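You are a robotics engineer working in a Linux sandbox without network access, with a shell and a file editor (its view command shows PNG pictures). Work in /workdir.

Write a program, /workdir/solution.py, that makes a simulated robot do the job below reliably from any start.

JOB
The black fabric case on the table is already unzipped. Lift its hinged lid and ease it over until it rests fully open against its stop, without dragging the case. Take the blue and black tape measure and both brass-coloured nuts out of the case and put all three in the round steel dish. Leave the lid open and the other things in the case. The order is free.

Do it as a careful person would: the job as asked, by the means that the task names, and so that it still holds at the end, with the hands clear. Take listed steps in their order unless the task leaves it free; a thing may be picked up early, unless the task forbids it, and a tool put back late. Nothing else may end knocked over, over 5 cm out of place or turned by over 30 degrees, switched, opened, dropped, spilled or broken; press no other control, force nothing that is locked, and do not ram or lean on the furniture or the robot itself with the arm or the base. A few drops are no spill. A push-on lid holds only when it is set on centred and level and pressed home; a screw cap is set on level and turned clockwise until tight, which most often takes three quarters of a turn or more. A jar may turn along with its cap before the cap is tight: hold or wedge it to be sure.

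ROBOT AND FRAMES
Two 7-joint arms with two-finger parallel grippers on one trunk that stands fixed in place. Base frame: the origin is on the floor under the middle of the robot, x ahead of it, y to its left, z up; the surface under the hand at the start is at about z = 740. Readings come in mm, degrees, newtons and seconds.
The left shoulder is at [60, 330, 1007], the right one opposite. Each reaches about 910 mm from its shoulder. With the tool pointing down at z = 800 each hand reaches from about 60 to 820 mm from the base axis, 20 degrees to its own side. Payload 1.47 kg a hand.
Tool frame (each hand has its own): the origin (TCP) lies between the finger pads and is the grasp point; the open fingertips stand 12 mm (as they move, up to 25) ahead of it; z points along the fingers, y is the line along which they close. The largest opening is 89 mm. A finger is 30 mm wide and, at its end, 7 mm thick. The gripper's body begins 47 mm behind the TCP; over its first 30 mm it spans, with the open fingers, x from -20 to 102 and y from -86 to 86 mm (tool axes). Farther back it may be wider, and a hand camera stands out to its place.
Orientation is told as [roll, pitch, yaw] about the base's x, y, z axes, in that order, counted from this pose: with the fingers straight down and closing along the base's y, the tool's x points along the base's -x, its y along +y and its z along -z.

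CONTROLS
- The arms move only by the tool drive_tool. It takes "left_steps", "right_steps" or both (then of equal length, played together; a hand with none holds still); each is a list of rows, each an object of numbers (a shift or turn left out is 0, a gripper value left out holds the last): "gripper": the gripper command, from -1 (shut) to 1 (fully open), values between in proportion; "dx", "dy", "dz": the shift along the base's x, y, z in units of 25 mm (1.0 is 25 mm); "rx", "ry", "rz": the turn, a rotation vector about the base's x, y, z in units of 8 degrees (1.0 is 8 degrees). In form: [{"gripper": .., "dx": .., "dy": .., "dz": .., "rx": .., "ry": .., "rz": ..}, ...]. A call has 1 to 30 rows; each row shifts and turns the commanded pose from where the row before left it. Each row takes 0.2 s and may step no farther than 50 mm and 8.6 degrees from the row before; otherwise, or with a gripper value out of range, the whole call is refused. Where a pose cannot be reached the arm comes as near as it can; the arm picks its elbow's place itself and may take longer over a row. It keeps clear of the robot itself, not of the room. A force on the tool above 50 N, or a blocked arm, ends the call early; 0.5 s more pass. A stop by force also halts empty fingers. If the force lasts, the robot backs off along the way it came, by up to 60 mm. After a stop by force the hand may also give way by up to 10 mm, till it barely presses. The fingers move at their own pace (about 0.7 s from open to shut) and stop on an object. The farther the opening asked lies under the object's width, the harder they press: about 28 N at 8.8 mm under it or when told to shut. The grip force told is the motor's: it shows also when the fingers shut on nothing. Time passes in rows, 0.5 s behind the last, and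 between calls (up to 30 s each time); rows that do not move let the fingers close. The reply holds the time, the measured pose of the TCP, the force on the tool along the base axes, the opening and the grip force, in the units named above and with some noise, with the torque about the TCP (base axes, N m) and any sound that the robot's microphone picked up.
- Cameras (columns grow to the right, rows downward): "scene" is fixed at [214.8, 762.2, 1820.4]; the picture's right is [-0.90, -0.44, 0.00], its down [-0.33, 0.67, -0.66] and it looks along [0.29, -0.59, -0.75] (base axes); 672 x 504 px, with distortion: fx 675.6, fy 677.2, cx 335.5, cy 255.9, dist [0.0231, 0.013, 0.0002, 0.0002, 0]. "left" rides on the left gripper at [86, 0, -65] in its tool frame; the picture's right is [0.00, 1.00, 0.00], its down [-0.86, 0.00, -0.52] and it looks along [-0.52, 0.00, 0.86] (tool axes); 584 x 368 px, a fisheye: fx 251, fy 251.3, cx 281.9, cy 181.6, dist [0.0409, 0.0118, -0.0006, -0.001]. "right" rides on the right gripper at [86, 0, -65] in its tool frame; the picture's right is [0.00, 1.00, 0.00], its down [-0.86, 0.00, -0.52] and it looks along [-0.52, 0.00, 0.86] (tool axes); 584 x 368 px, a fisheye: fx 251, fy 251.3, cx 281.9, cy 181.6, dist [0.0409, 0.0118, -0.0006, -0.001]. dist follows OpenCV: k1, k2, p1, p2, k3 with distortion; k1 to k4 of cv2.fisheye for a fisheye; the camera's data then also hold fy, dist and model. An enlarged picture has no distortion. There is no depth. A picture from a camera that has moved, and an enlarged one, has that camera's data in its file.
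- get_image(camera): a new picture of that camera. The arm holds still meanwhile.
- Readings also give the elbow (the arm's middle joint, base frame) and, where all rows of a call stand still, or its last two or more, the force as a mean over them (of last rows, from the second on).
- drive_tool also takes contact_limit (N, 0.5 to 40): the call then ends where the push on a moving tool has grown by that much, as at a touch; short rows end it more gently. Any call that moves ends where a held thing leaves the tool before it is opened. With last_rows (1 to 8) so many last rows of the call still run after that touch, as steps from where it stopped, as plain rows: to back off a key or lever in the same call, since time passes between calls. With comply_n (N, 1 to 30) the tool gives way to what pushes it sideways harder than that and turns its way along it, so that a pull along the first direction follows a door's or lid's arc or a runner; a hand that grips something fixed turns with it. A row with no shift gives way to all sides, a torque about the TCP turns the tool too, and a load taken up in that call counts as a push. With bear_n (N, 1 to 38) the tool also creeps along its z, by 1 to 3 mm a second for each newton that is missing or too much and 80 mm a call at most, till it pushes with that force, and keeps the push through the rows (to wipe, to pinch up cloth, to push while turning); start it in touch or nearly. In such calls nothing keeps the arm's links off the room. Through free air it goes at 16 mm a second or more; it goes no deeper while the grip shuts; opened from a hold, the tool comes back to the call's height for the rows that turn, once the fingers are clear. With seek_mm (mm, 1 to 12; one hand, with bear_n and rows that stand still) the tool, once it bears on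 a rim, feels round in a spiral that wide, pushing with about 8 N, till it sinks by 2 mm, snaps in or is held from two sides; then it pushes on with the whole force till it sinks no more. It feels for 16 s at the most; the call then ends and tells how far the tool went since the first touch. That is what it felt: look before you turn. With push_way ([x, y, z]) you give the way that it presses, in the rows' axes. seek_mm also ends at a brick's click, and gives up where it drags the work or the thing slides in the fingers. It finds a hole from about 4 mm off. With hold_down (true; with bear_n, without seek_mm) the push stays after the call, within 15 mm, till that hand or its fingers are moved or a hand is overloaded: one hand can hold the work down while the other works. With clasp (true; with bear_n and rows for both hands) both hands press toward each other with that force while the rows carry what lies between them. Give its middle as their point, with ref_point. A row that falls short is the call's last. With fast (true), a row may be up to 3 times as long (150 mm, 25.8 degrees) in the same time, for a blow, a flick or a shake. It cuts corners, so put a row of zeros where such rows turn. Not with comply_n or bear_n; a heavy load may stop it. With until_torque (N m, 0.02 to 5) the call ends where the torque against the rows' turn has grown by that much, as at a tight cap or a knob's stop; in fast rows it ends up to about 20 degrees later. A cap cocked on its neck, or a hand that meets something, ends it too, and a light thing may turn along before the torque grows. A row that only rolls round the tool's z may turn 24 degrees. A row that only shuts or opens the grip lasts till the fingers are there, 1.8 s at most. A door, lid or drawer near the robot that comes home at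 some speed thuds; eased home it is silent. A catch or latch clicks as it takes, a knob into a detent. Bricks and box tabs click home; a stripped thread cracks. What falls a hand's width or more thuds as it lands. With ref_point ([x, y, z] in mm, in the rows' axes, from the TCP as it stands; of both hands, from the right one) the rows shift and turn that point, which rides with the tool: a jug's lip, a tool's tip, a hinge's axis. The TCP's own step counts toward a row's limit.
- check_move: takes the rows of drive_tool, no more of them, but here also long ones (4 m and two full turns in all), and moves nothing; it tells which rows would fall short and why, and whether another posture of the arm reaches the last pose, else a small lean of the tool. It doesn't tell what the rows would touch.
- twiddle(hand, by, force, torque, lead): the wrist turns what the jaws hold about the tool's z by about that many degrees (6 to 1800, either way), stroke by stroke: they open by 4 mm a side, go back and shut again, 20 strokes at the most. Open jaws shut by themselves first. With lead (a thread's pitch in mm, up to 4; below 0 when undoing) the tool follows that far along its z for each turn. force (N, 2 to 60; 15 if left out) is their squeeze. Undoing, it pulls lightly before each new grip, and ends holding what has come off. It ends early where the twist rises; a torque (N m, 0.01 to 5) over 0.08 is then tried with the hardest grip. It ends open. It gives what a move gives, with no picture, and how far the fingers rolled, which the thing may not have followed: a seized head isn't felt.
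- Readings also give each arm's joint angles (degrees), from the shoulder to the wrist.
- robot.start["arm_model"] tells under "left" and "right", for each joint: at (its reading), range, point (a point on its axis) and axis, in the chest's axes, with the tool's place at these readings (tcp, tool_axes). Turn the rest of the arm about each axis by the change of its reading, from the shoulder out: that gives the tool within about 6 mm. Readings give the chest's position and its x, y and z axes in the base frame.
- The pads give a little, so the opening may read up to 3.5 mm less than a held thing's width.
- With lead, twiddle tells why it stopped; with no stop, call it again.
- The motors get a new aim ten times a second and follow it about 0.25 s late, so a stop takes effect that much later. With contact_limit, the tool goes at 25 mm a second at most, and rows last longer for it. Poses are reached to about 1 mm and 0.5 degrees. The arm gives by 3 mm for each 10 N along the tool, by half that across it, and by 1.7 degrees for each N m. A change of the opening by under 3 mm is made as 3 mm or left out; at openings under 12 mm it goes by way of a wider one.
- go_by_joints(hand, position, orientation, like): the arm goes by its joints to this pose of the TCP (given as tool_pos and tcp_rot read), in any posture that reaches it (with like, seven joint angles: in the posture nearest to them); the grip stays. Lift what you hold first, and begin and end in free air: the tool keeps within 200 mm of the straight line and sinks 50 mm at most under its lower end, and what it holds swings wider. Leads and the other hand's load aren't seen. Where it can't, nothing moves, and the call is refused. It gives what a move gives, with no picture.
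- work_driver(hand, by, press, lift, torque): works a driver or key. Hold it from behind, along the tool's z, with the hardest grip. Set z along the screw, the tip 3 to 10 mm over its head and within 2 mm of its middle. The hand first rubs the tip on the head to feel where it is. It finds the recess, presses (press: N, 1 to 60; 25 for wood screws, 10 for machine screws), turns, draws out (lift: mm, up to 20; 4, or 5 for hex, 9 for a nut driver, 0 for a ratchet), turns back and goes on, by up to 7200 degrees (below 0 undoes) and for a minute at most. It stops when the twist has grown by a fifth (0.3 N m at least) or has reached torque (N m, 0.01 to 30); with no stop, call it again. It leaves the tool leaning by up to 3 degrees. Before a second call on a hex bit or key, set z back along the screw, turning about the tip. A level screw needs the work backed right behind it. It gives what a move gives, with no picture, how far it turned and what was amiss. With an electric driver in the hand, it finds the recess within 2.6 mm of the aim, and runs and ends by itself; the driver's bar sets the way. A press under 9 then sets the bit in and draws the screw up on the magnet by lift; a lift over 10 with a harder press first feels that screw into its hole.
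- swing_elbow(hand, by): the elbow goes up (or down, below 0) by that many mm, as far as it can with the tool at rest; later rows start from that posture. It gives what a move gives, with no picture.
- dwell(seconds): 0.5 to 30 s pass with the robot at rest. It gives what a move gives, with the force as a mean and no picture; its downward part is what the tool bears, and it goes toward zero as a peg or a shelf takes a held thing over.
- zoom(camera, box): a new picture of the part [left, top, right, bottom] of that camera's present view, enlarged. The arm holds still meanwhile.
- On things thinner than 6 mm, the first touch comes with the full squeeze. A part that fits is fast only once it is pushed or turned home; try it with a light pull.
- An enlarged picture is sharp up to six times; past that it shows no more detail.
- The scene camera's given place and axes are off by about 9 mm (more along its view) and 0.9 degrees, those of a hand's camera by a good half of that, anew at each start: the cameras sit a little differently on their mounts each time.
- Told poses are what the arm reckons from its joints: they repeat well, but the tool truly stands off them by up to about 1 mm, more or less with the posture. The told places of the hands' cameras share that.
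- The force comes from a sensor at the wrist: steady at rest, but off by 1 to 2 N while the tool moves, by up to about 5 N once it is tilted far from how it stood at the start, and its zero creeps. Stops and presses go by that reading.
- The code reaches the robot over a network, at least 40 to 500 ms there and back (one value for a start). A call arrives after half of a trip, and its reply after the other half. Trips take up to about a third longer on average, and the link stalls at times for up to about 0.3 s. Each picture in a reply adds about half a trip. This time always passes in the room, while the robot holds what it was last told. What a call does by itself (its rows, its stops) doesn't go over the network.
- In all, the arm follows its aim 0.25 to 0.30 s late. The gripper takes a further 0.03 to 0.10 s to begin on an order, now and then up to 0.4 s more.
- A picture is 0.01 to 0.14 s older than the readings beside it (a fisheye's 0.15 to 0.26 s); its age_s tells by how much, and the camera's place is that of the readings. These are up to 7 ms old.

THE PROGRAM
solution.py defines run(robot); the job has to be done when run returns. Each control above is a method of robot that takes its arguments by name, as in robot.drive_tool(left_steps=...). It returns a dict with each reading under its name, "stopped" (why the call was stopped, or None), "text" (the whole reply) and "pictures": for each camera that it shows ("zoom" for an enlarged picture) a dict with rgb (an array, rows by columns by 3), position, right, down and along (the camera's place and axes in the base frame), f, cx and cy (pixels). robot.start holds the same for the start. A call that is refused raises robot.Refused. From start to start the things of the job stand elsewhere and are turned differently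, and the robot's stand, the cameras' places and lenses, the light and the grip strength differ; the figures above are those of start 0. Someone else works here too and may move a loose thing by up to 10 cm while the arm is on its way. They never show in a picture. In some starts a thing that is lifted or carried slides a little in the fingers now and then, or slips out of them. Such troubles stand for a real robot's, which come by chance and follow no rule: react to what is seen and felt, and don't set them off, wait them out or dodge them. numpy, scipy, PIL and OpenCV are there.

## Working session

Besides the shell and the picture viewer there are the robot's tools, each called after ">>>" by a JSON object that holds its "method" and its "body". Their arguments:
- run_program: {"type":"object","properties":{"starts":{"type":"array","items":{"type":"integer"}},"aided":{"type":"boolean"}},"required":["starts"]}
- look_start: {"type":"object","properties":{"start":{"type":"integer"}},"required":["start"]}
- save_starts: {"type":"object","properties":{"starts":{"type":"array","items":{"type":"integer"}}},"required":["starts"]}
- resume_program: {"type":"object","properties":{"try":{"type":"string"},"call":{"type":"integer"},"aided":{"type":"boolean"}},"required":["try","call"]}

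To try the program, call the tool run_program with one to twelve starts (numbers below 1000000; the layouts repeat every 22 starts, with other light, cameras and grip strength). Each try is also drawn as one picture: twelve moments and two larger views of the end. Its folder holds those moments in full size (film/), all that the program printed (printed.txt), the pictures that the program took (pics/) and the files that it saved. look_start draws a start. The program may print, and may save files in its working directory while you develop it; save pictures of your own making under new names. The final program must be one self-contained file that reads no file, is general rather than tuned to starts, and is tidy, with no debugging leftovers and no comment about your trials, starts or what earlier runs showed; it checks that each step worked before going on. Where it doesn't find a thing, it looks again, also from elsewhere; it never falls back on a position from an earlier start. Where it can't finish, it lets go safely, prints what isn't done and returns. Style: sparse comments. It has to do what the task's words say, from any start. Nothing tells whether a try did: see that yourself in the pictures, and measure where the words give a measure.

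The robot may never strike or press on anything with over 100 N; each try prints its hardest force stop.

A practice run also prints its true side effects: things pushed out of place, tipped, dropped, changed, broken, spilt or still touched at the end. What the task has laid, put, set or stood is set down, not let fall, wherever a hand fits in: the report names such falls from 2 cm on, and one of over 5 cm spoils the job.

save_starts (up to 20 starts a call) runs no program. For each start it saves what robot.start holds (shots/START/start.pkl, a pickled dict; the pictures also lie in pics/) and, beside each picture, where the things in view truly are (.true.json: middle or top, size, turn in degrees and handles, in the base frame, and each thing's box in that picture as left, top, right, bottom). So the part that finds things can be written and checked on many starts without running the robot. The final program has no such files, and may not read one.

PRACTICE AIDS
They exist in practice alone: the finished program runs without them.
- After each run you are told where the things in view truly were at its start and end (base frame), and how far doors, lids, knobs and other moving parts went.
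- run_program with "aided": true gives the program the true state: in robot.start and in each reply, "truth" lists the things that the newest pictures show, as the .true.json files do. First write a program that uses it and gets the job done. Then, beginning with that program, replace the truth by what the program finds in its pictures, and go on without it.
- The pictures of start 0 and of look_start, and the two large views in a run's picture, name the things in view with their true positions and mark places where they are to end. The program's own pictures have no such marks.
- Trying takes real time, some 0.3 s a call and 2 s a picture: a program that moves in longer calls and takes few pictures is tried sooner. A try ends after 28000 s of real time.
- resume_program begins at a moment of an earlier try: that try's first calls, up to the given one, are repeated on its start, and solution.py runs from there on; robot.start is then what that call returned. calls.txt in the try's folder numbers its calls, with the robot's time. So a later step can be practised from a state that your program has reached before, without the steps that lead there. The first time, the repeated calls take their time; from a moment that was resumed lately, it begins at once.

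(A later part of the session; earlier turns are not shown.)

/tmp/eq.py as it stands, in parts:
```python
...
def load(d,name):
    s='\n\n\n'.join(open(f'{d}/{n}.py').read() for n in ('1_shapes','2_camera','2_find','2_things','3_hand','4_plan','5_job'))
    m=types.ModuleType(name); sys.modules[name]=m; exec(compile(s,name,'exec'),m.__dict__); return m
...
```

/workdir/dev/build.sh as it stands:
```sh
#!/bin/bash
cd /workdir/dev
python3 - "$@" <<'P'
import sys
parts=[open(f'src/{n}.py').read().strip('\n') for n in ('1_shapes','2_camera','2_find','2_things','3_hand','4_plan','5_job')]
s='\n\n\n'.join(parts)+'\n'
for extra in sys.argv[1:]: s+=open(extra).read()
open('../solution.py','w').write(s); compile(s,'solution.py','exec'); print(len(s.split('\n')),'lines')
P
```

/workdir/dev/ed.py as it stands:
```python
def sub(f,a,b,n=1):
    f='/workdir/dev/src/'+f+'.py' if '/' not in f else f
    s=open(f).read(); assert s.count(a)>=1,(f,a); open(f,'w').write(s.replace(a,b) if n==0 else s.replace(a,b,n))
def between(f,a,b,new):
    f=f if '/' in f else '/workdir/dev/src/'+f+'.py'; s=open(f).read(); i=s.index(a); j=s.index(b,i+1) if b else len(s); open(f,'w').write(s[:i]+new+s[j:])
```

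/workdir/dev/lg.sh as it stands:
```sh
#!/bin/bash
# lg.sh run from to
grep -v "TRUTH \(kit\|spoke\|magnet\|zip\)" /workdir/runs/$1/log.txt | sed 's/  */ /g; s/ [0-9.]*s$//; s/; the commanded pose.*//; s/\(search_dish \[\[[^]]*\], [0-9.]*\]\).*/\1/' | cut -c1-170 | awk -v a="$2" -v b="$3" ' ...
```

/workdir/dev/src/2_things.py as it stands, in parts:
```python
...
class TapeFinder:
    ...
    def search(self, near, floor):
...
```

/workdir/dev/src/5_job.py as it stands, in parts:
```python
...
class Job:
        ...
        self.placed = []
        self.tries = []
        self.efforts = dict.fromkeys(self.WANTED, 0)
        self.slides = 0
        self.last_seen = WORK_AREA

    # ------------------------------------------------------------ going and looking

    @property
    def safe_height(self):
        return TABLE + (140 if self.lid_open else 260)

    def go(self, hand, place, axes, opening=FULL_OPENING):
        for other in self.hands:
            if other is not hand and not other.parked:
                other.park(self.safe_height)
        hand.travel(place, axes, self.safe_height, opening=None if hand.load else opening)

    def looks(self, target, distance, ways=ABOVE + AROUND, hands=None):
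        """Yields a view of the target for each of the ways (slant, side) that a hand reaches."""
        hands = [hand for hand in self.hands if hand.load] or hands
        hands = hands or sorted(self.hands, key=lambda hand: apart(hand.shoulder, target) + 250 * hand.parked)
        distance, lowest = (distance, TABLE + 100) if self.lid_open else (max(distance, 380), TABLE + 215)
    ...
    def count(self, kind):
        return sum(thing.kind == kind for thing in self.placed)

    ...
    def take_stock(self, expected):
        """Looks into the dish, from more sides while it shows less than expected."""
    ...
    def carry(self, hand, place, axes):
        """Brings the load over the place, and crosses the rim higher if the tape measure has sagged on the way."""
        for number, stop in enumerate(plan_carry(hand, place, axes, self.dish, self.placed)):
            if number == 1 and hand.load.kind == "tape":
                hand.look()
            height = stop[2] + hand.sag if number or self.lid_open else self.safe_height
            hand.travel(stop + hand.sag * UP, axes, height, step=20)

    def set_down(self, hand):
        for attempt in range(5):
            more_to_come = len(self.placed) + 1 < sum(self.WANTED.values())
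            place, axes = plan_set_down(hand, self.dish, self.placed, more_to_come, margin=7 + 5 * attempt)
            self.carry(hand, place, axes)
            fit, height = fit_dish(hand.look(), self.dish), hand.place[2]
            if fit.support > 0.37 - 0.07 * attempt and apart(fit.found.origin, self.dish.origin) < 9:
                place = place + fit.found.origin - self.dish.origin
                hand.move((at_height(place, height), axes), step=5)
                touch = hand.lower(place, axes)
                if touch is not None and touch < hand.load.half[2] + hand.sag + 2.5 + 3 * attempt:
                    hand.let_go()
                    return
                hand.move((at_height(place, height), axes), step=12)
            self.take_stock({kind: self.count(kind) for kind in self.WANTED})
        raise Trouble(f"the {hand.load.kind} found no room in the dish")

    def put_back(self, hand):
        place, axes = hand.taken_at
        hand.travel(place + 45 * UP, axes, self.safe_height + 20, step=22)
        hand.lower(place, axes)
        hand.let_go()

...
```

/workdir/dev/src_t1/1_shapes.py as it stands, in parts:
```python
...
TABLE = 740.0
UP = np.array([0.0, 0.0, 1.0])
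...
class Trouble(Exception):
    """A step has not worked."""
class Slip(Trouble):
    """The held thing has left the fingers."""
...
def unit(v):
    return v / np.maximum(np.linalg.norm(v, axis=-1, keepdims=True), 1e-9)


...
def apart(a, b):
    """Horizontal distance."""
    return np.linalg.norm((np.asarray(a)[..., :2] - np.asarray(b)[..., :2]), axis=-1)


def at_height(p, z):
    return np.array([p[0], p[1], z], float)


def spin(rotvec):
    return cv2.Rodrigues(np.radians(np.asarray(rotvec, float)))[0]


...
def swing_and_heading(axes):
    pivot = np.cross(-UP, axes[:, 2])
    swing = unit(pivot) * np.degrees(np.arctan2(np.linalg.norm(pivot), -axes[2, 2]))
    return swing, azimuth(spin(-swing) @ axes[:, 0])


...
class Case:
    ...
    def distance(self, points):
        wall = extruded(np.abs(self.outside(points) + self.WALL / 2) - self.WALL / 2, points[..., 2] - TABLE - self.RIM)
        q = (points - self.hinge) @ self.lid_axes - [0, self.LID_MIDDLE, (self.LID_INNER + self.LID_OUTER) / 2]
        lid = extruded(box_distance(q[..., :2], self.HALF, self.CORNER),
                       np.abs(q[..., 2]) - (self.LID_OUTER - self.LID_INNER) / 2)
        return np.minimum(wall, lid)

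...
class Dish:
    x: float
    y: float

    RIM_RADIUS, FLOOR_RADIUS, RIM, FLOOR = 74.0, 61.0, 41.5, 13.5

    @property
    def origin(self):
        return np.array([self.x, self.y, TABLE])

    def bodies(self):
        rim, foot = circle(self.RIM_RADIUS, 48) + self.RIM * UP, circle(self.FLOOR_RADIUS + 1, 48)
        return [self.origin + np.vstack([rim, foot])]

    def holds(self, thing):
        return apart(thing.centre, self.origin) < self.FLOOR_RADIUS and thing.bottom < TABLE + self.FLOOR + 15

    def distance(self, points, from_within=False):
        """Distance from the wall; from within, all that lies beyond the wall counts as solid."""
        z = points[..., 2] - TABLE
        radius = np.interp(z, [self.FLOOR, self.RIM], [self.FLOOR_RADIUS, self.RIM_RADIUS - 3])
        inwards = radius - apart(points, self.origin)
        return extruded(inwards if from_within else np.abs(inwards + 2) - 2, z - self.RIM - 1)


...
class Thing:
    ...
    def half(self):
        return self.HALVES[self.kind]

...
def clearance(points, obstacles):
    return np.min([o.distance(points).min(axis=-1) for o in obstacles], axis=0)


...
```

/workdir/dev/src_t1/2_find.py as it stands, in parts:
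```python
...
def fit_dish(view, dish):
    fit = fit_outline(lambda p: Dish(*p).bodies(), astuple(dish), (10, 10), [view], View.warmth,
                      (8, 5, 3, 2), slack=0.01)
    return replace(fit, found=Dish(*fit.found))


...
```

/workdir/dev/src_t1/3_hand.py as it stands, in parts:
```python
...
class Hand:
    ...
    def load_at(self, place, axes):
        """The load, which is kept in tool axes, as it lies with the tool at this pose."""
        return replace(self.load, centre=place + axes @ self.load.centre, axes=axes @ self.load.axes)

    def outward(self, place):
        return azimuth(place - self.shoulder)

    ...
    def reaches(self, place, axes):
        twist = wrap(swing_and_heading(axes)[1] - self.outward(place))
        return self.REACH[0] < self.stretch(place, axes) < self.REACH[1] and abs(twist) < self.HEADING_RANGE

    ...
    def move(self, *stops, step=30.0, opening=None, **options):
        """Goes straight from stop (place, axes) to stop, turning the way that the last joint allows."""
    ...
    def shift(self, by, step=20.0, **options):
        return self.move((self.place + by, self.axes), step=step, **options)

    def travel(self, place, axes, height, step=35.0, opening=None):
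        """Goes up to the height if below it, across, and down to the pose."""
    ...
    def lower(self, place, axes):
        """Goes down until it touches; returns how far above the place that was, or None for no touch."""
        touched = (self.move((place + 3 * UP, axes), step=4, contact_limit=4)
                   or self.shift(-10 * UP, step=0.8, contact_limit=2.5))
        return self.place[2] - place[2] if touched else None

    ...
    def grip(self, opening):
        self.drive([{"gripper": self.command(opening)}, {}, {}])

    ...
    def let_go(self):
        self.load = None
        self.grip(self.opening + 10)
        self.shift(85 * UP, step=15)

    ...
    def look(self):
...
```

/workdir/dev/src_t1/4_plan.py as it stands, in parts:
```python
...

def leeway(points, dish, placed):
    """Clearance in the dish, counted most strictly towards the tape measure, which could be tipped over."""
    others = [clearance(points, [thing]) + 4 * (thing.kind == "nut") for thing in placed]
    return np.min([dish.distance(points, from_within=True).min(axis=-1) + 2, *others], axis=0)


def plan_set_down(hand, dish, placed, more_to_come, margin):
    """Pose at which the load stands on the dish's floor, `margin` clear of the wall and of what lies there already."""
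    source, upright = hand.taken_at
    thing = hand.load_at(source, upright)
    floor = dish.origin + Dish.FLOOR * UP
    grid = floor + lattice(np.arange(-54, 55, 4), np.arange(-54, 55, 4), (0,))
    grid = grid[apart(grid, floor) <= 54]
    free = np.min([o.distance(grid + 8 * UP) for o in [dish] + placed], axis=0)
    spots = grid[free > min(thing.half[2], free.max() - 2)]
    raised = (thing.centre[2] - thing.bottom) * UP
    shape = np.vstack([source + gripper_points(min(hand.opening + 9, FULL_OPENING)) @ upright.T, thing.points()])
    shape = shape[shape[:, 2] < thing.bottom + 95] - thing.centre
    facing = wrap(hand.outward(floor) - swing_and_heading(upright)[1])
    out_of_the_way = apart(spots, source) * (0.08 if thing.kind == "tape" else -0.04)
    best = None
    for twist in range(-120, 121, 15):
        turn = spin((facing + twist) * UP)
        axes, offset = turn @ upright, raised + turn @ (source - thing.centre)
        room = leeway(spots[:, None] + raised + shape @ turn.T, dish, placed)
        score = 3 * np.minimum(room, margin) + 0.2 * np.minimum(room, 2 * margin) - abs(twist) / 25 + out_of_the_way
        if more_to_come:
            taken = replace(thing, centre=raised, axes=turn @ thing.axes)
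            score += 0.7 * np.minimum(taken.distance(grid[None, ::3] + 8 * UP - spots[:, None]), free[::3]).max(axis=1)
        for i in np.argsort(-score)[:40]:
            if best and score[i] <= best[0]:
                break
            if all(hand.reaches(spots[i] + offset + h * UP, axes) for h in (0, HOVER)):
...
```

```bash
cd /workdir/dev; python3 - <<'P'
from ed import *
between('4_plan','def leeway(','    source, upright = hand.taken_at','''def leeway(points, dish, placed, nudge=0.0):
    """Clearance in the dish; a standing tape measure could be tipped over, a lying one may be pushed by `nudge`."""
    others = [clearance(points, [thing]) + 4 * (thing.kind == "nut") + nudge * thing.lying for thing in placed]
    return np.min([dish.distance(points, from_within=True).min(axis=-1) + 2, *others], axis=0)


def plan_set_down(hand, dish, placed, more_to_come, margin, nudge):
    """Pose at which the load stands on the dish's floor, `margin` clear of the wall and of what lies there already."""
''')
sub('4_plan','room = leeway(spots[:, None] + raised + shape @ turn.T, dish, placed)','room = leeway(spots[:, None] + raised + shape @ turn.T, dish, placed, nudge)')
sub('1_shapes','''    @property
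    def bottom(self):''','''    @property
    def lying(self):
        """Whether this is the tape measure on its side."""
        return self.kind == "tape" and not self.on_edge

    @property
    def bottom(self):''')
between('5_job','    def set_down(','    def put_back(','''    def entry_over(self, hand, place, axes):
        """Where to come down from: beside a lying tape measure along the wall, so as not to land on its edge."""
        outwards = unit(at_height(hand.load_at(place, axes).centre - self.dish.origin, 0))
        slope = Dish.SLOPE if any(thing.lying for thing in self.placed) else 0.0
        return place + (hand.place[2] - place[2]) * (UP + slope * outwards)

    def set_down(self, hand):
        for attempt in range(5):
            more_to_come = len(self.placed) + 1 < sum(self.WANTED.values())
            place, axes = plan_set_down(hand, self.dish, self.placed, more_to_come,
                                        margin=7 + 5 * attempt, nudge=7 - 4 * attempt)
            self.carry(hand, place, axes)
            fit = fit_dish(hand.look(), self.dish)
            if fit.support > 0.37 - 0.07 * attempt and apart(fit.found.origin, self.dish.origin) < 9:
                place = place + fit.found.origin - self.dish.origin
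                entry = self.entry_over(hand, place, axes)
                hand.move((entry, axes), step=5)
                touch = hand.lower(place, axes)
                if touch is not None and touch < hand.load.half[2] + hand.sag + 2.5 + 4 * min(attempt, 3):
                    hand.let_go()
                    return
                hand.move((entry, axes), step=12)
            self.take_stock({kind: self.count(kind) for kind in self.WANTED})
        raise Trouble(f"the {hand.load.kind} found no room in the dish")

''')
sub('1_shapes','''    RIM_RADIUS, FLOOR_RADIUS, RIM, FLOOR = 74.0, 61.0, 41.5, 13.5
''','''    RIM_RADIUS, FLOOR_RADIUS, RIM, FLOOR = 74.0, 61.0, 41.5, 13.5
    SLOPE = 0.35
''')
P
cat > fault5.py <<'P'


_run2=run
def run(robot):
    seed=int(abs(robot.start['left_tool_pos'][0]*10+robot.start['right_tool_pos'][2]*10))
    rng=np.random.default_rng(seed); todo={'tape':1}
    set_down=Job.set_down
    def faulty(self,hand):
        if hand.load.kind=='tape' and todo['tape']>0:
            todo['tape']-=1
            for _ in range(200):
                way=hand.outward(self.dish.origin)+rng.uniform(-110,110); side=rng.choice([-1,1])
                axes0=spin((way-swing_and_heading(hand.axes)[1])*UP)@hand.axes
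                front=unit(at_height(axes0[:,0],0)); axes=spin(side*33*front)@axes0
                L=hand.load_at(np.zeros(3),axes); falls=unit(at_height(L.axes[:,1],0))
                centre=self.dish.origin-falls*rng.uniform(2,26)+front*rng.uniform(-12,12)
                place=centre-L.centre; place[2]=TABLE+Dish.FLOOR-L.bottom+6
                if hand.reaches(place,axes) and hand.reaches(place+90*UP,axes): break
            print('FAULT flat')
            hand.travel(place+55*UP,axes,place[2]+85,step=20)
            hand.move((place,axes),step=4,contact_limit=3)
            hand.load=None; hand.grip(70); hand.shift(-50*axes[:,2]+10*UP,step=6); hand.shift(60*UP)
            raise Slip('tape')
        set_down(self,hand)
    Job.set_down=faulty
    _run2(robot)
P
./build.sh rec.py fault5.py
```

```text
1819 lines
```

>>> {"method": "run_program", "body": {"starts": [200,201,202,203,204,205,206,207], "aided": true}}

```text
start 200: the program ran to its end; ended at 246 s after 121 calls; force stops 0; side effects: none; picture: runs/033_start200/film.png
truly, at the start (base frame, mm): case lid middle [776.0, 99.0, 845.0], turned to 49.6 degrees (shut 0.0, open 170.0); tape measure middle [785.0, 140.0, 776.0], turned 10.0 degrees; parts dish middle [463.0, -33.0, 761.0], turned -92.0 degrees; axle nut middle [755.0, 176.0, 748.0], turned -90.0 degrees; axle nut middle [761.0, 101.0, 748.0], turned -70.0 degrees
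truly, at the end (base frame, mm): case lid middle [806.0, -40.0, 774.0], turned to 170.0 degrees (shut 0.0, open 170.0); tape measure middle [482.0, -59.0, 787.0], turned 30.0 degrees; parts dish middle [463.0, -33.0, 761.0], turned -92.0 degrees; axle nut middle [439.0, -31.0, 759.0], turned -102.0 degrees; axle nut middle [473.0, -3.0, 759.0], turned -103.0 degrees; plus key middle [616.0, 346.0, 785.0], slid to -0.0 (shut 0.0, open 2.0); power key middle [603.0, 344.0, 771.0], slid to -0.0 (shut 0.0, open 2.0); minus key middle [590.0, 343.0, 757.0], slid to -0.0 (shut 0.0, open 2.0); display lead middle [623.0, 439.0, 752.0]; handlebar display middle [633.0, 319.0, 767.0], turned -90.0 degrees
truly, parts that move: case lid turns from 0 (shut) to 170 (open) degrees: 49.6 at the start, 49.6 to 170 on the way, 170 at the end; plus key slides from 0 (shut) to 2 (open) mm: -0 at the start, -0 to -0 on the way, -0 at the end; power key slides from 0 (shut) to 2 (open) mm: -0 at the start, -0 to -0 on the way, -0 at the end; minus key slides from 0 (shut) to 2 (open) mm: -0 at the start, -0 to -0 on the way, -0 at the end; right clamp screw turns from 0 (shut) to 360 (open) degrees: -0 at the start, -0 to -0 on the way, -0 at the end; zip slider slides from 0 (shut) to 197 (open) mm: 197 at the start, 197 to 197 on the way, 197 at the end; right clamp band turns from 0 (shut) to 15 (open) degrees: 0 at the start, 0 to 0 on the way, 0 at the end; left clamp screw turns from 0 (shut) to 360 (open) degrees: 0 at the start, 0 to 0 on the way, 0 at the end
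FAULT flat
tape
Done: the lid is open and all three things are in the dish.

start 201: the program ran to its end; ended at 323 s after 153 calls; force stops 0; side effects: none; picture: runs/033_start201/film.png
truly, at the start (base frame, mm): case lid middle [776.0, 98.0, 845.0], turned to 49.6 degrees (shut 0.0, open 170.0); tape measure middle [785.0, 139.0, 776.0], turned 10.0 degrees; parts dish middle [377.0, 166.0, 761.0], turned -115.0 degrees; axle nut middle [755.0, 176.0, 748.0], turned -90.0 degrees; axle nut middle [761.0, 100.0, 748.0], turned -70.0 degrees
truly, at the end (base frame, mm): case lid middle [806.0, -40.0, 774.0], turned to 170.0 degrees (shut 0.0, open 170.0); tape measure middle [391.0, 146.0, 791.0], turned 51.0 degrees; parts dish middle [377.0, 166.0, 761.0], turned -115.0 degrees; axle nut middle [350.0, 189.0, 759.0], turned -119.0 degrees; axle nut middle [391.0, 206.0, 759.0], turned -178.0 degrees; plus key middle [616.0, 346.0, 785.0], slid to -0.0 (shut 0.0, open 2.0); power key middle [603.0, 344.0, 771.0], slid to -0.0 (shut 0.0, open 2.0); minus key middle [590.0, 342.0, 757.0], slid to -0.0 (shut 0.0, open 2.0); display lead middle [623.0, 439.0, 752.0]; handlebar display middle [633.0, 319.0, 767.0], turned -90.0 degrees
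truly, parts that move: case lid turns from 0 (shut) to 170 (open) degrees: 49.6 at the start, 49.6 to 170 on the way, 170 at the end; minus key slides from 0 (shut) to 2 (open) mm: -0 at the start, -0 to -0 on the way, -0 at the end; power key slides from 0 (shut) to 2 (open) mm: -0 at the start, -0 to -0 on the way, -0 at the end; plus key slides from 0 (shut) to 2 (open) mm: -0 at the start, -0 to -0 on the way, -0 at the end; zip slider slides from 0 (shut) to 197 (open) mm: 197 at the start, 197 to 197 on the way, 197 at the end; right clamp screw turns from 0 (shut) to 360 (open) degrees: -0 at the start, -0 to -0 on the way, -0 at the end; right clamp band turns from 0 (shut) to 15 (open) degrees: 0 at the start, 0 to 0 on the way, 0 at the end; left clamp screw turns from 0 (shut) to 360 (open) degrees: 0 at the start, 0 to 0 on the way, 0 at the end
FAULT flat
tape
the nut slipped out of the fingers
Done: the lid is open and all three things are in the dish.

start 202: the program ran to its end; ended at 258 s after 125 calls; force stops 0; side effects: none; picture: runs/033_start202/film.png
truly, at the start (base frame, mm): case lid middle [726.0, 98.0, 845.0], turned to 49.6 degrees (shut 0.0, open 170.0); tape measure middle [735.0, 139.0, 776.0], turned 10.0 degrees; parts dish middle [384.0, -97.0, 761.0], turned -23.0 degrees; axle nut middle [705.0, 176.0, 748.0], turned -90.0 degrees; axle nut middle [711.0, 100.0, 748.0], turned -70.0 degrees
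truly, at the end (base frame, mm): case lid middle [756.0, -40.0, 774.0], turned to 170.0 degrees (shut 0.0, open 170.0); tape measure middle [406.0, -123.0, 787.0], turned -140.0 degrees; parts dish middle [384.0, -97.0, 761.0], turned -23.0 degrees; axle nut middle [397.0, -70.0, 759.0], turned -112.0 degrees; axle nut middle [352.0, -82.0, 759.0], turned -98.0 degrees; plus key middle [566.0, 346.0, 785.0], slid to -0.0 (shut 0.0, open 2.0); power key middle [553.0, 344.0, 771.0], slid to -0.0 (shut 0.0, open 2.0); minus key middle [540.0, 342.0, 757.0], slid to -0.0 (shut 0.0, open 2.0); display lead middle [573.0, 439.0, 752.0]; handlebar display middle [583.0, 319.0, 767.0], turned -90.0 degrees; throttle grip middle [655.0, 431.0, 760.0], turned to -0.0 degrees (shut 0.0, open 65.0)
truly, parts that move: case lid turns from 0 (shut) to 170 (open) degrees: 49.6 at the start, 49.6 to 170 on the way, 170 at the end; throttle grip turns from 0 (shut) to 65 (open) degrees: -0 at the start, -0 to -0 on the way, -0 at the end; plus key slides from 0 (shut) to 2 (open) mm: -0 at the start, -0 to -0 on the way, -0 at the end; power key slides from 0 (shut) to 2 (open) mm: -0 at the start, -0 to -0 on the way, -0 at the end; minus key slides from 0 (shut) to 2 (open) mm: -0 at the start, -0 to -0 on the way, -0 at the end; zip slider slides from 0 (shut) to 197 (open) mm: 197 at the start, 197 to 197 on the way, 197 at the end; right clamp screw turns from 0 (shut) to 360 (open) degrees: -0 at the start, -0 to -0 on the way, -0 at the end; right clamp band turns from 0 (shut) to 15 (open) degrees: 0 at the start, 0 to 0 on the way, 0 at the end
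FAULT flat
tape
Done: the lid is open and all three things are in the dish.

start 203: the program ran to its end; ended at 261 s after 147 calls; force stops 0; side effects: none; picture: runs/033_start203/film.png
truly, at the start (base frame, mm): case lid middle [726.0, 98.0, 845.0], turned to 49.6 degrees (shut 0.0, open 170.0); tape measure middle [735.0, 139.0, 776.0], turned 10.0 degrees; parts dish middle [445.0, 78.0, 761.0], turned 175.0 degrees; axle nut middle [705.0, 176.0, 748.0], turned -90.0 degrees; axle nut middle [711.0, 100.0, 748.0], turned -70.0 degrees; plus key middle [566.0, 346.0, 785.0], slid to -0.0 (shut 0.0, open 2.0)
truly, at the end (base frame, mm): case lid middle [756.0, -40.0, 774.0], turned to 170.0 degrees (shut 0.0, open 170.0); tape measure middle [461.0, 81.0, 770.0], turned -119.0 degrees; parts dish middle [444.0, 78.0, 761.0], turned 175.0 degrees; axle nut middle [409.0, 59.0, 759.0], turned -49.0 degrees; axle nut middle [406.0, 101.0, 759.0], turned -93.0 degrees; plus key middle [566.0, 346.0, 785.0], slid to -0.0 (shut 0.0, open 2.0); power key middle [553.0, 344.0, 771.0], slid to -0.0 (shut 0.0, open 2.0); minus key middle [540.0, 342.0, 757.0], slid to -0.0 (shut 0.0, open 2.0); display lead middle [573.0, 439.0, 752.0]; handlebar display middle [583.0, 319.0, 767.0], turned -90.0 degrees; throttle grip middle [655.0, 431.0, 760.0], turned to -0.0 degrees (shut 0.0, open 65.0)
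truly, parts that move: case lid turns from 0 (shut) to 170 (open) degrees: 49.6 at the start, 49.6 to 170 on the way, 170 at the end; plus key slides from 0 (shut) to 2 (open) mm: -0 at the start, -0 to -0 on the way, -0 at the end; power key slides from 0 (shut) to 2 (open) mm: -0 at the start, -0 to -0 on the way, -0 at the end; minus key slides from 0 (shut) to 2 (open) mm: -0 at the start, -0 to -0 on the way, -0 at the end; right clamp screw turns from 0 (shut) to 360 (open) degrees: -0 at the start, -0 to -0 on the way, -0 at the end; zip slider slides from 0 (shut) to 197 (open) mm: 197 at the start, 197 to 197 on the way, 197 at the end; right clamp band turns from 0 (shut) to 15 (open) degrees: 0 at the start, 0 to 0 on the way, 0 at the end; throttle grip turns from 0 (shut) to 65 (open) degrees: -0 at the start, -0 to -0 on the way, -0 at the end
FAULT flat
tape
Done: the lid is open and all three things are in the dish.

start 204: the program ran to its end; ended at 219 s after 121 calls; force stops 0; side effects: none; picture: runs/033_start204/film.png
truly, at the start (base frame, mm): case lid middle [726.0, 98.0, 845.0], turned to 49.6 degrees (shut 0.0, open 170.0); tape measure middle [735.0, 139.0, 776.0], turned 10.0 degrees; parts dish middle [367.0, -63.0, 761.0], turned 29.0 degrees; axle nut middle [705.0, 176.0, 748.0], turned -90.0 degrees; axle nut middle [711.0, 100.0, 748.0], turned -70.0 degrees; cut-off brake middle [618.0, -308.0, 756.0], turned -90.0 degrees; plus key middle [566.0, 346.0, 785.0], slid to -0.0 (shut 0.0, open 2.0); handlebar display middle [583.0, 319.0, 767.0], turned -90.0 degrees; power key middle [553.0, 344.0, 771.0], slid to -0.0 (shut 0.0, open 2.0)
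truly, at the end (base frame, mm): case lid middle [756.0, -40.0, 774.0], turned to 170.0 degrees (shut 0.0, open 170.0); tape measure middle [401.0, -70.0, 787.0], turned -101.0 degrees; parts dish middle [367.0, -63.0, 761.0], turned 29.0 degrees; axle nut middle [340.0, -76.0, 759.0], turned -96.0 degrees; axle nut middle [351.0, -34.0, 759.0], turned -113.0 degrees; plus key middle [566.0, 346.0, 785.0], slid to -0.0 (shut 0.0, open 2.0); power key middle [553.0, 344.0, 771.0], slid to -0.0 (shut 0.0, open 2.0); minus key middle [540.0, 342.0, 757.0], slid to -0.0 (shut 0.0, open 2.0); display lead middle [573.0, 439.0, 752.0]; handlebar display middle [583.0, 319.0, 767.0], turned -90.0 degrees; throttle grip middle [655.0, 431.0, 760.0], turned to -0.0 degrees (shut 0.0, open 65.0)
truly, parts that move: case lid turns from 0 (shut) to 170 (open) degrees: 49.6 at the start, 49.6 to 170 on the way, 170 at the end; plus key slides from 0 (shut) to 2 (open) mm: -0 at the start, -0 to -0 on the way, -0 at the end; power key slides from 0 (shut) to 2 (open) mm: -0 at the start, -0 to -0 on the way, -0 at the end; minus key slides from 0 (shut) to 2 (open) mm: -0 at the start, -0 to -0 on the way, -0 at the end; throttle grip turns from 0 (shut) to 65 (open) degrees: -0 at the start, -0 to -0 on the way, -0 at the end; zip slider slides from 0 (shut) to 197 (open) mm: 197 at the start, 197 to 197 on the way, 197 at the end; right clamp screw turns from 0 (shut) to 360 (open) degrees: -0 at the start, -0 to -0 on the way, -0 at the end; right clamp band turns from 0 (shut) to 15 (open) degrees: 0 at the start, 0 to 0 on the way, 0 at the end
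FAULT flat
tape
Done: the lid is open and all three things are in the dish.

start 205: the program ran to its end; ended at 227 s after 133 calls; force stops 0; side effects: none; picture: runs/033_start205/film.png
truly, at the start (base frame, mm): case lid middle [776.0, 98.0, 845.0], turned to 49.6 degrees (shut 0.0, open 170.0); tape measure middle [785.0, 139.0, 776.0], turned 10.0 degrees; parts dish middle [411.0, 292.0, 761.0], turned -121.0 degrees; axle nut middle [755.0, 176.0, 748.0], turned -90.0 degrees; axle nut middle [761.0, 100.0, 748.0], turned -70.0 degrees; plus key middle [616.0, 346.0, 785.0], slid to -0.0 (shut 0.0, open 2.0); power key middle [603.0, 344.0, 771.0], slid to -0.0 (shut 0.0, open 2.0); minus key middle [590.0, 342.0, 757.0], slid to -0.0 (shut 0.0, open 2.0); handlebar display middle [633.0, 319.0, 767.0], turned -90.0 degrees
truly, at the end (base frame, mm): case lid middle [806.0, -39.0, 774.0], turned to 170.0 degrees (shut 0.0, open 170.0); tape measure middle [401.0, 291.0, 770.0], turned 94.0 degrees; parts dish middle [411.0, 292.0, 761.0], turned -120.0 degrees; axle nut middle [442.0, 261.0, 759.0], turned -89.0 degrees; axle nut middle [448.0, 291.0, 759.0], turned -67.0 degrees; plus key middle [616.0, 346.0, 785.0], slid to -0.0 (shut 0.0, open 2.0); power key middle [603.0, 344.0, 771.0], slid to -0.0 (shut 0.0, open 2.0); minus key middle [590.0, 342.0, 757.0], slid to -0.0 (shut 0.0, open 2.0); display lead middle [623.0, 439.0, 752.0]; handlebar display middle [633.0, 319.0, 767.0], turned -90.0 degrees
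truly, parts that move: case lid turns from 0 (shut) to 170 (open) degrees: 49.6 at the start, 49.6 to 170 on the way, 170 at the end; plus key slides from 0 (shut) to 2 (open) mm: -0 at the start, -0 to -0 on the way, -0 at the end; power key slides from 0 (shut) to 2 (open) mm: -0 at the start, -0 to -0 on the way, -0 at the end; minus key slides from 0 (shut) to 2 (open) mm: -0 at the start, -0 to -0 on the way, -0 at the end; right clamp screw turns from 0 (shut) to 360 (open) degrees: -0 at the start, -0 to -0 on the way, -0 at the end; zip slider slides from 0 (shut) to 197 (open) mm: 197 at the start, 197 to 197 on the way, 197 at the end; right clamp band turns from 0 (shut) to 15 (open) degrees: 0 at the start, 0 to 0 on the way, 0 at the end; left clamp screw turns from 0 (shut) to 360 (open) degrees: 0 at the start, 0 to 0 on the way, 0 at the end
FAULT flat
tape
Done: the lid is open and all three things are in the dish.

start 206: the program ran to its end; ended at 209 s after 122 calls; force stops 0; side effects: none; picture: runs/033_start206/film.png
truly, at the start (base frame, mm): case lid middle [776.0, 99.0, 845.0], turned to 49.6 degrees (shut 0.0, open 170.0); tape measure middle [785.0, 140.0, 776.0], turned 10.0 degrees; parts dish middle [509.0, 107.0, 761.0], turned 96.0 degrees; axle nut middle [755.0, 176.0, 748.0], turned -90.0 degrees; axle nut middle [761.0, 101.0, 748.0], turned -70.0 degrees
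truly, at the end (base frame, mm): case lid middle [806.0, -40.0, 774.0], turned to 170.0 degrees (shut 0.0, open 170.0); tape measure middle [474.0, 105.0, 787.0], turned -86.0 degrees; parts dish middle [509.0, 107.0, 761.0], turned 96.0 degrees; axle nut middle [518.0, 132.0, 759.0], turned -42.0 degrees; axle nut middle [537.0, 90.0, 759.0], turned -88.0 degrees; plus key middle [616.0, 346.0, 785.0], slid to -0.0 (shut 0.0, open 2.0); power key middle [603.0, 344.0, 771.0], slid to -0.0 (shut 0.0, open 2.0); minus key middle [590.0, 343.0, 757.0], slid to -0.0 (shut 0.0, open 2.0); display lead middle [623.0, 439.0, 752.0]; handlebar display middle [633.0, 319.0, 767.0], turned -90.0 degrees
truly, parts that move: case lid turns from 0 (shut) to 170 (open) degrees: 49.6 at the start, 49.6 to 170 on the way, 170 at the end; plus key slides from 0 (shut) to 2 (open) mm: -0 at the start, -0 to -0 on the way, -0 at the end; power key slides from 0 (shut) to 2 (open) mm: -0 at the start, -0 to -0 on the way, -0 at the end; minus key slides from 0 (shut) to 2 (open) mm: -0 at the start, -0 to -0 on the way, -0 at the end; right clamp screw turns from 0 (shut) to 360 (open) degrees: -0 at the start, -0 to -0 on the way, -0 at the end; zip slider slides from 0 (shut) to 197 (open) mm: 197 at the start, 197 to 197 on the way, 197 at the end; right clamp band turns from 0 (shut) to 15 (open) degrees: 0 at the start, 0 to 0 on the way, 0 at the end; left clamp screw turns from 0 (shut) to 360 (open) degrees: 0 at the start, 0 to 0 on the way, 0 at the end
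FAULT flat
tape
Done: the lid is open and all three things are in the dish.

start 207: the program ran to its end; ended at 253 s after 122 calls; force stops 0; side effects: none; picture: runs/033_start207/film.png
truly, at the start (base frame, mm): case lid middle [776.0, 98.0, 845.0], turned to 49.6 degrees (shut 0.0, open 170.0); tape measure middle [785.0, 139.0, 776.0], turned 10.0 degrees; parts dish middle [430.0, 116.0, 761.0], turned 18.0 degrees; axle nut middle [755.0, 176.0, 748.0], turned -90.0 degrees; axle nut middle [761.0, 100.0, 748.0], turned -70.0 degrees; plus key middle [616.0, 346.0, 785.0], slid to -0.0 (shut 0.0, open 2.0); power key middle [603.0, 344.0, 771.0], slid to -0.0 (shut 0.0, open 2.0); minus key middle [590.0, 342.0, 757.0], slid to -0.0 (shut 0.0, open 2.0); handlebar display middle [633.0, 319.0, 767.0], turned -90.0 degrees
truly, at the end (base frame, mm): case lid middle [806.0, -40.0, 774.0], turned to 170.0 degrees (shut 0.0, open 170.0); tape measure middle [406.0, 140.0, 787.0], turned -134.0 degrees; parts dish middle [430.0, 116.0, 761.0], turned 18.0 degrees; axle nut middle [427.0, 84.0, 759.0], turned -167.0 degrees; axle nut middle [456.0, 110.0, 759.0], turned -68.0 degrees; plus key middle [616.0, 346.0, 785.0], slid to -0.0 (shut 0.0, open 2.0); power key middle [603.0, 344.0, 771.0], slid to -0.0 (shut 0.0, open 2.0); minus key middle [590.0, 342.0, 757.0], slid to -0.0 (shut 0.0, open 2.0); display lead middle [623.0, 439.0, 752.0]; handlebar display middle [633.0, 319.0, 767.0], turned -90.0 degrees
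truly, parts that move: case lid turns from 0 (shut) to 170 (open) degrees: 49.6 at the start, 49.6 to 170 on the way, 170 at the end; plus key slides from 0 (shut) to 2 (open) mm: -0 at the start, -0 to -0 on the way, -0 at the end; power key slides from 0 (shut) to 2 (open) mm: -0 at the start, -0 to -0 on the way, -0 at the end; minus key slides from 0 (shut) to 2 (open) mm: -0 at the start, -0 to -0 on the way, -0 at the end; right clamp screw turns from 0 (shut) to 360 (open) degrees: -0 at the start, -0 to -0 on the way, -0 at the end; zip slider slides from 0 (shut) to 197 (open) mm: 197 at the start, 197 to 197 on the way, 197 at the end; right clamp band turns from 0 (shut) to 15 (open) degrees: 0 at the start, 0 to 0 on the way, 0 at the end; left clamp screw turns from 0 (shut) to 360 (open) degrees: 0 at the start, 0 to 0 on the way, 0 at the end
FAULT flat
tape
Done: the lid is open and all three things are in the dish.
```

```bash
cd /workdir/dev; cat > lows.py <<'P'
import glob,re,sys
for f in sorted(glob.glob(f'/workdir/runs/{sys.argv[1]}*/log.txt')):
    s=open(f).read().split('\n')
    t=[re.search(r'\[([^]]*)\] (\S+) (\d+)',l) for l in s if 'TRUTH tape' in l]; d=[re.search(r'\[([^]]*)\]',l).group(1) for l in s if 'TRUTH parts' in l]
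    c=[float(x) for x in d[-1].split(',')]
    rel=[(round(float(m.group(1).split(',')[0])-c[0]),round(float(m.group(1).split(',')[1])-c[1]),round(float(m.group(1).split(',')[2])),int(m.group(3))) for m in t]
    lows=[l.split()[1] for p,l in zip(s,s[1:]) if l.strip().startswith('lower') and p.startswith('[set_down]')]
    print(f[14:-8],[r for r in rel if abs(r[0])<70 and abs(r[1])<70 and r[2]<800],'touch',' '.join(x[:4] for x in lows)[:110],'stock looks',sum('PIC' in l and 'take_stock' in l for l in s))
P
python3 lows.py 033; ./lg.sh 033_start203 10 24 | grep -v "search_dish\|nuts_in\|track_case\|^\[" | cut -c1-140; sed -i 's/side\*33\*front/side*58*front/; s/falls\*rng.uniform(2,26)/falls*rng.uniform(-8,14)/; s/L.bottom+6/L.bottom+10/' fault5.py; ./build.sh rec.py fault5.py
```

```text
033_start200 [(19, -26, 787, 1)] touch 0.40 0.40 stock looks 4
033_start201 [(14, -20, 791, 27)] touch 0.40 0.49 stock looks 8
033_start202 [(11, -21, 791, 25), (22, -26, 787, 1)] touch 0.60 0.40 stock looks 5
033_start203 [(0, 2, 770, 90), (4, 0, 770, 90), (6, -2, 770, 90), (16, 3, 770, 90)] touch 32.1 32.2 0.40 0.50 stock looks 6
033_start204 [(34, -7, 787, 1)] touch 0.70 0.60 stock looks 4
033_start205 [(-4, -2, 770, 90), (-10, -1, 770, 90)] touch 0.70 11.1 11.4 stock looks 5
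033_start206 [(-35, -2, 787, 1)] touch 0.10 1.10 stock looks 4
033_start207 [(-24, 24, 787, 1)] touch 0.20 0.20 stock looks 4
 PIC 10 left pick_up-get_around
 tape [tape[734.9, 137.9, 776.5] n-79 z[0.0, 1.0, 0.0], 0.94]
SAY FAULT flat
SAY tape
 PIC 11 left take_stock
 TRUTH tape measure [445.0, 80.0, 770.0] -119.0 90 [754.0, 786.0]
 fit_dish Fit([445.2, 79.3] s1.00)
 tape [tape[446.9, 83.0, 770.0] n126 z[-0.01, -0.01, 1.0], 0.90]
 stock None [tape[446.9, 83.0, 770.0] n126 z[-0.01, -0.01, 1.0]]
 PIC 12 left next_thing-look_at
 plan_grasp Grasp([710.3, 101.8, 768.5] swing[0.0, -0.0, 0.0] head-19 o44 c0.2 r0.0)
 PIC 13 left approach-aim
 PIC 14 left approach-aim
 lower -2.14
 plan_set_down [[403.4, 81.3, 779.0], ..]
 plan_carry [[533.1, 89.0, 835.5], [515.2, 87.9, 819.1], [403.4, 81.3, 819.1]]
 PIC 15 left set_down
 TRUTH axle nut [403.0, 81.0, 799.0] -64.0 1 [793.0, 805.0]
 fit_dish Fit([444.5, 77.9] s1.00)
 lower 32.10
 PIC 16 left set_down-take_stock
 TRUTH axle nut [401.0, 108.0, 900.0] -96.0 19 [890.0, 909.0]
 fit_dish Fit([445.1, 79.1] s0.99)
 tape [tape[449.0, 82.1, 769.5] n0 z[0.0, 0.0, 1.0], 0.90]
 stock None [tape[449.0, 82.1, 769.5] n0 z[0.0, 0.0, 1.0]]
 plan_set_down [[403.2, 81.1, 779.0], ..]
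 plan_carry [[396.1, 110.7, 835.5], [396.1, 110.7, 819.1], [403.2, 81.1, 819.1]]
 PIC 17 left set_down
 fit_dish Fit([444.5, 78.2] s1.00)
 lower 32.20
 PIC 18 left set_down-take_stock
 TRUTH tape measure [449.0, 78.0, 770.0] -119.0 90 [754.0, 786.0]
 fit_dish Fit([445.0, 79.1] s1.00)
 tape [tape[451.1, 77.4, 769.5] n0 z[0.0, 0.0, 1.0], 0.92]
 stock None [tape[451.1, 77.4, 769.5] n0 z[0.0, 0.0, 1.0]]
 plan_set_down [[407.1, 101.0, 779.0], ..]
 plan_carry [[395.8, 110.1, 835.5], [395.8, 110.1, 819.1], [407.1, 101.0, 819.1]]
 PIC 19 left set_down
 TRUTH axle nut [406.0, 101.0, 799.0] -95.0 1 [793.0, 805.0]
 fit_dish Fit([444.9, 78.7] s1.00)
 lower 0.40
 PIC 20 left take_stock
 TRUTH tape measure [451.0, 76.0, 770.0] -121.0 90 [754.0, 786.0]
 TRUTH axle nut [406.0, 101.0, 759.0] -93.0 0 [754.0, 765.0]
 fit_dish Fit([444.3, 79.1] s1.00)
 tape [tape[452.4, 79.4, 769.5] n0 z[0.0, 0.0, 1.0], 0.90]
 stock None [tape[452.4, 79.4, 769.5] n0 z[0.0, 0.0, 1.0], nut[406.4, 100.9, 759.0]]
 PIC 21 left next_thing-look_at
 plan_grasp Grasp([704.4, 176.1, 768.5] swing[0.0, -0.0, 0.0] head-13 o44 c1.1 r0.0)
 PIC 22 left approach-aim
 PIC 23 left approach-aim
 lower -1.94
 plan_set_down [[410.4, 61.3, 779.4], ..]
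 plan_carry [[531.7, 108.2, 835.9], [510.8, 100.1, 819.5], [410.4, 61.3, 819.5]]
 PIC 24 left set_down
 TRUTH axle nut [409.0, 60.0, 799.0] -49.0 0 [793.0, 804.0]
 fit_dish Fit([443.4, 78.0] s0.99)
 lower 0.50
1819 lines
```

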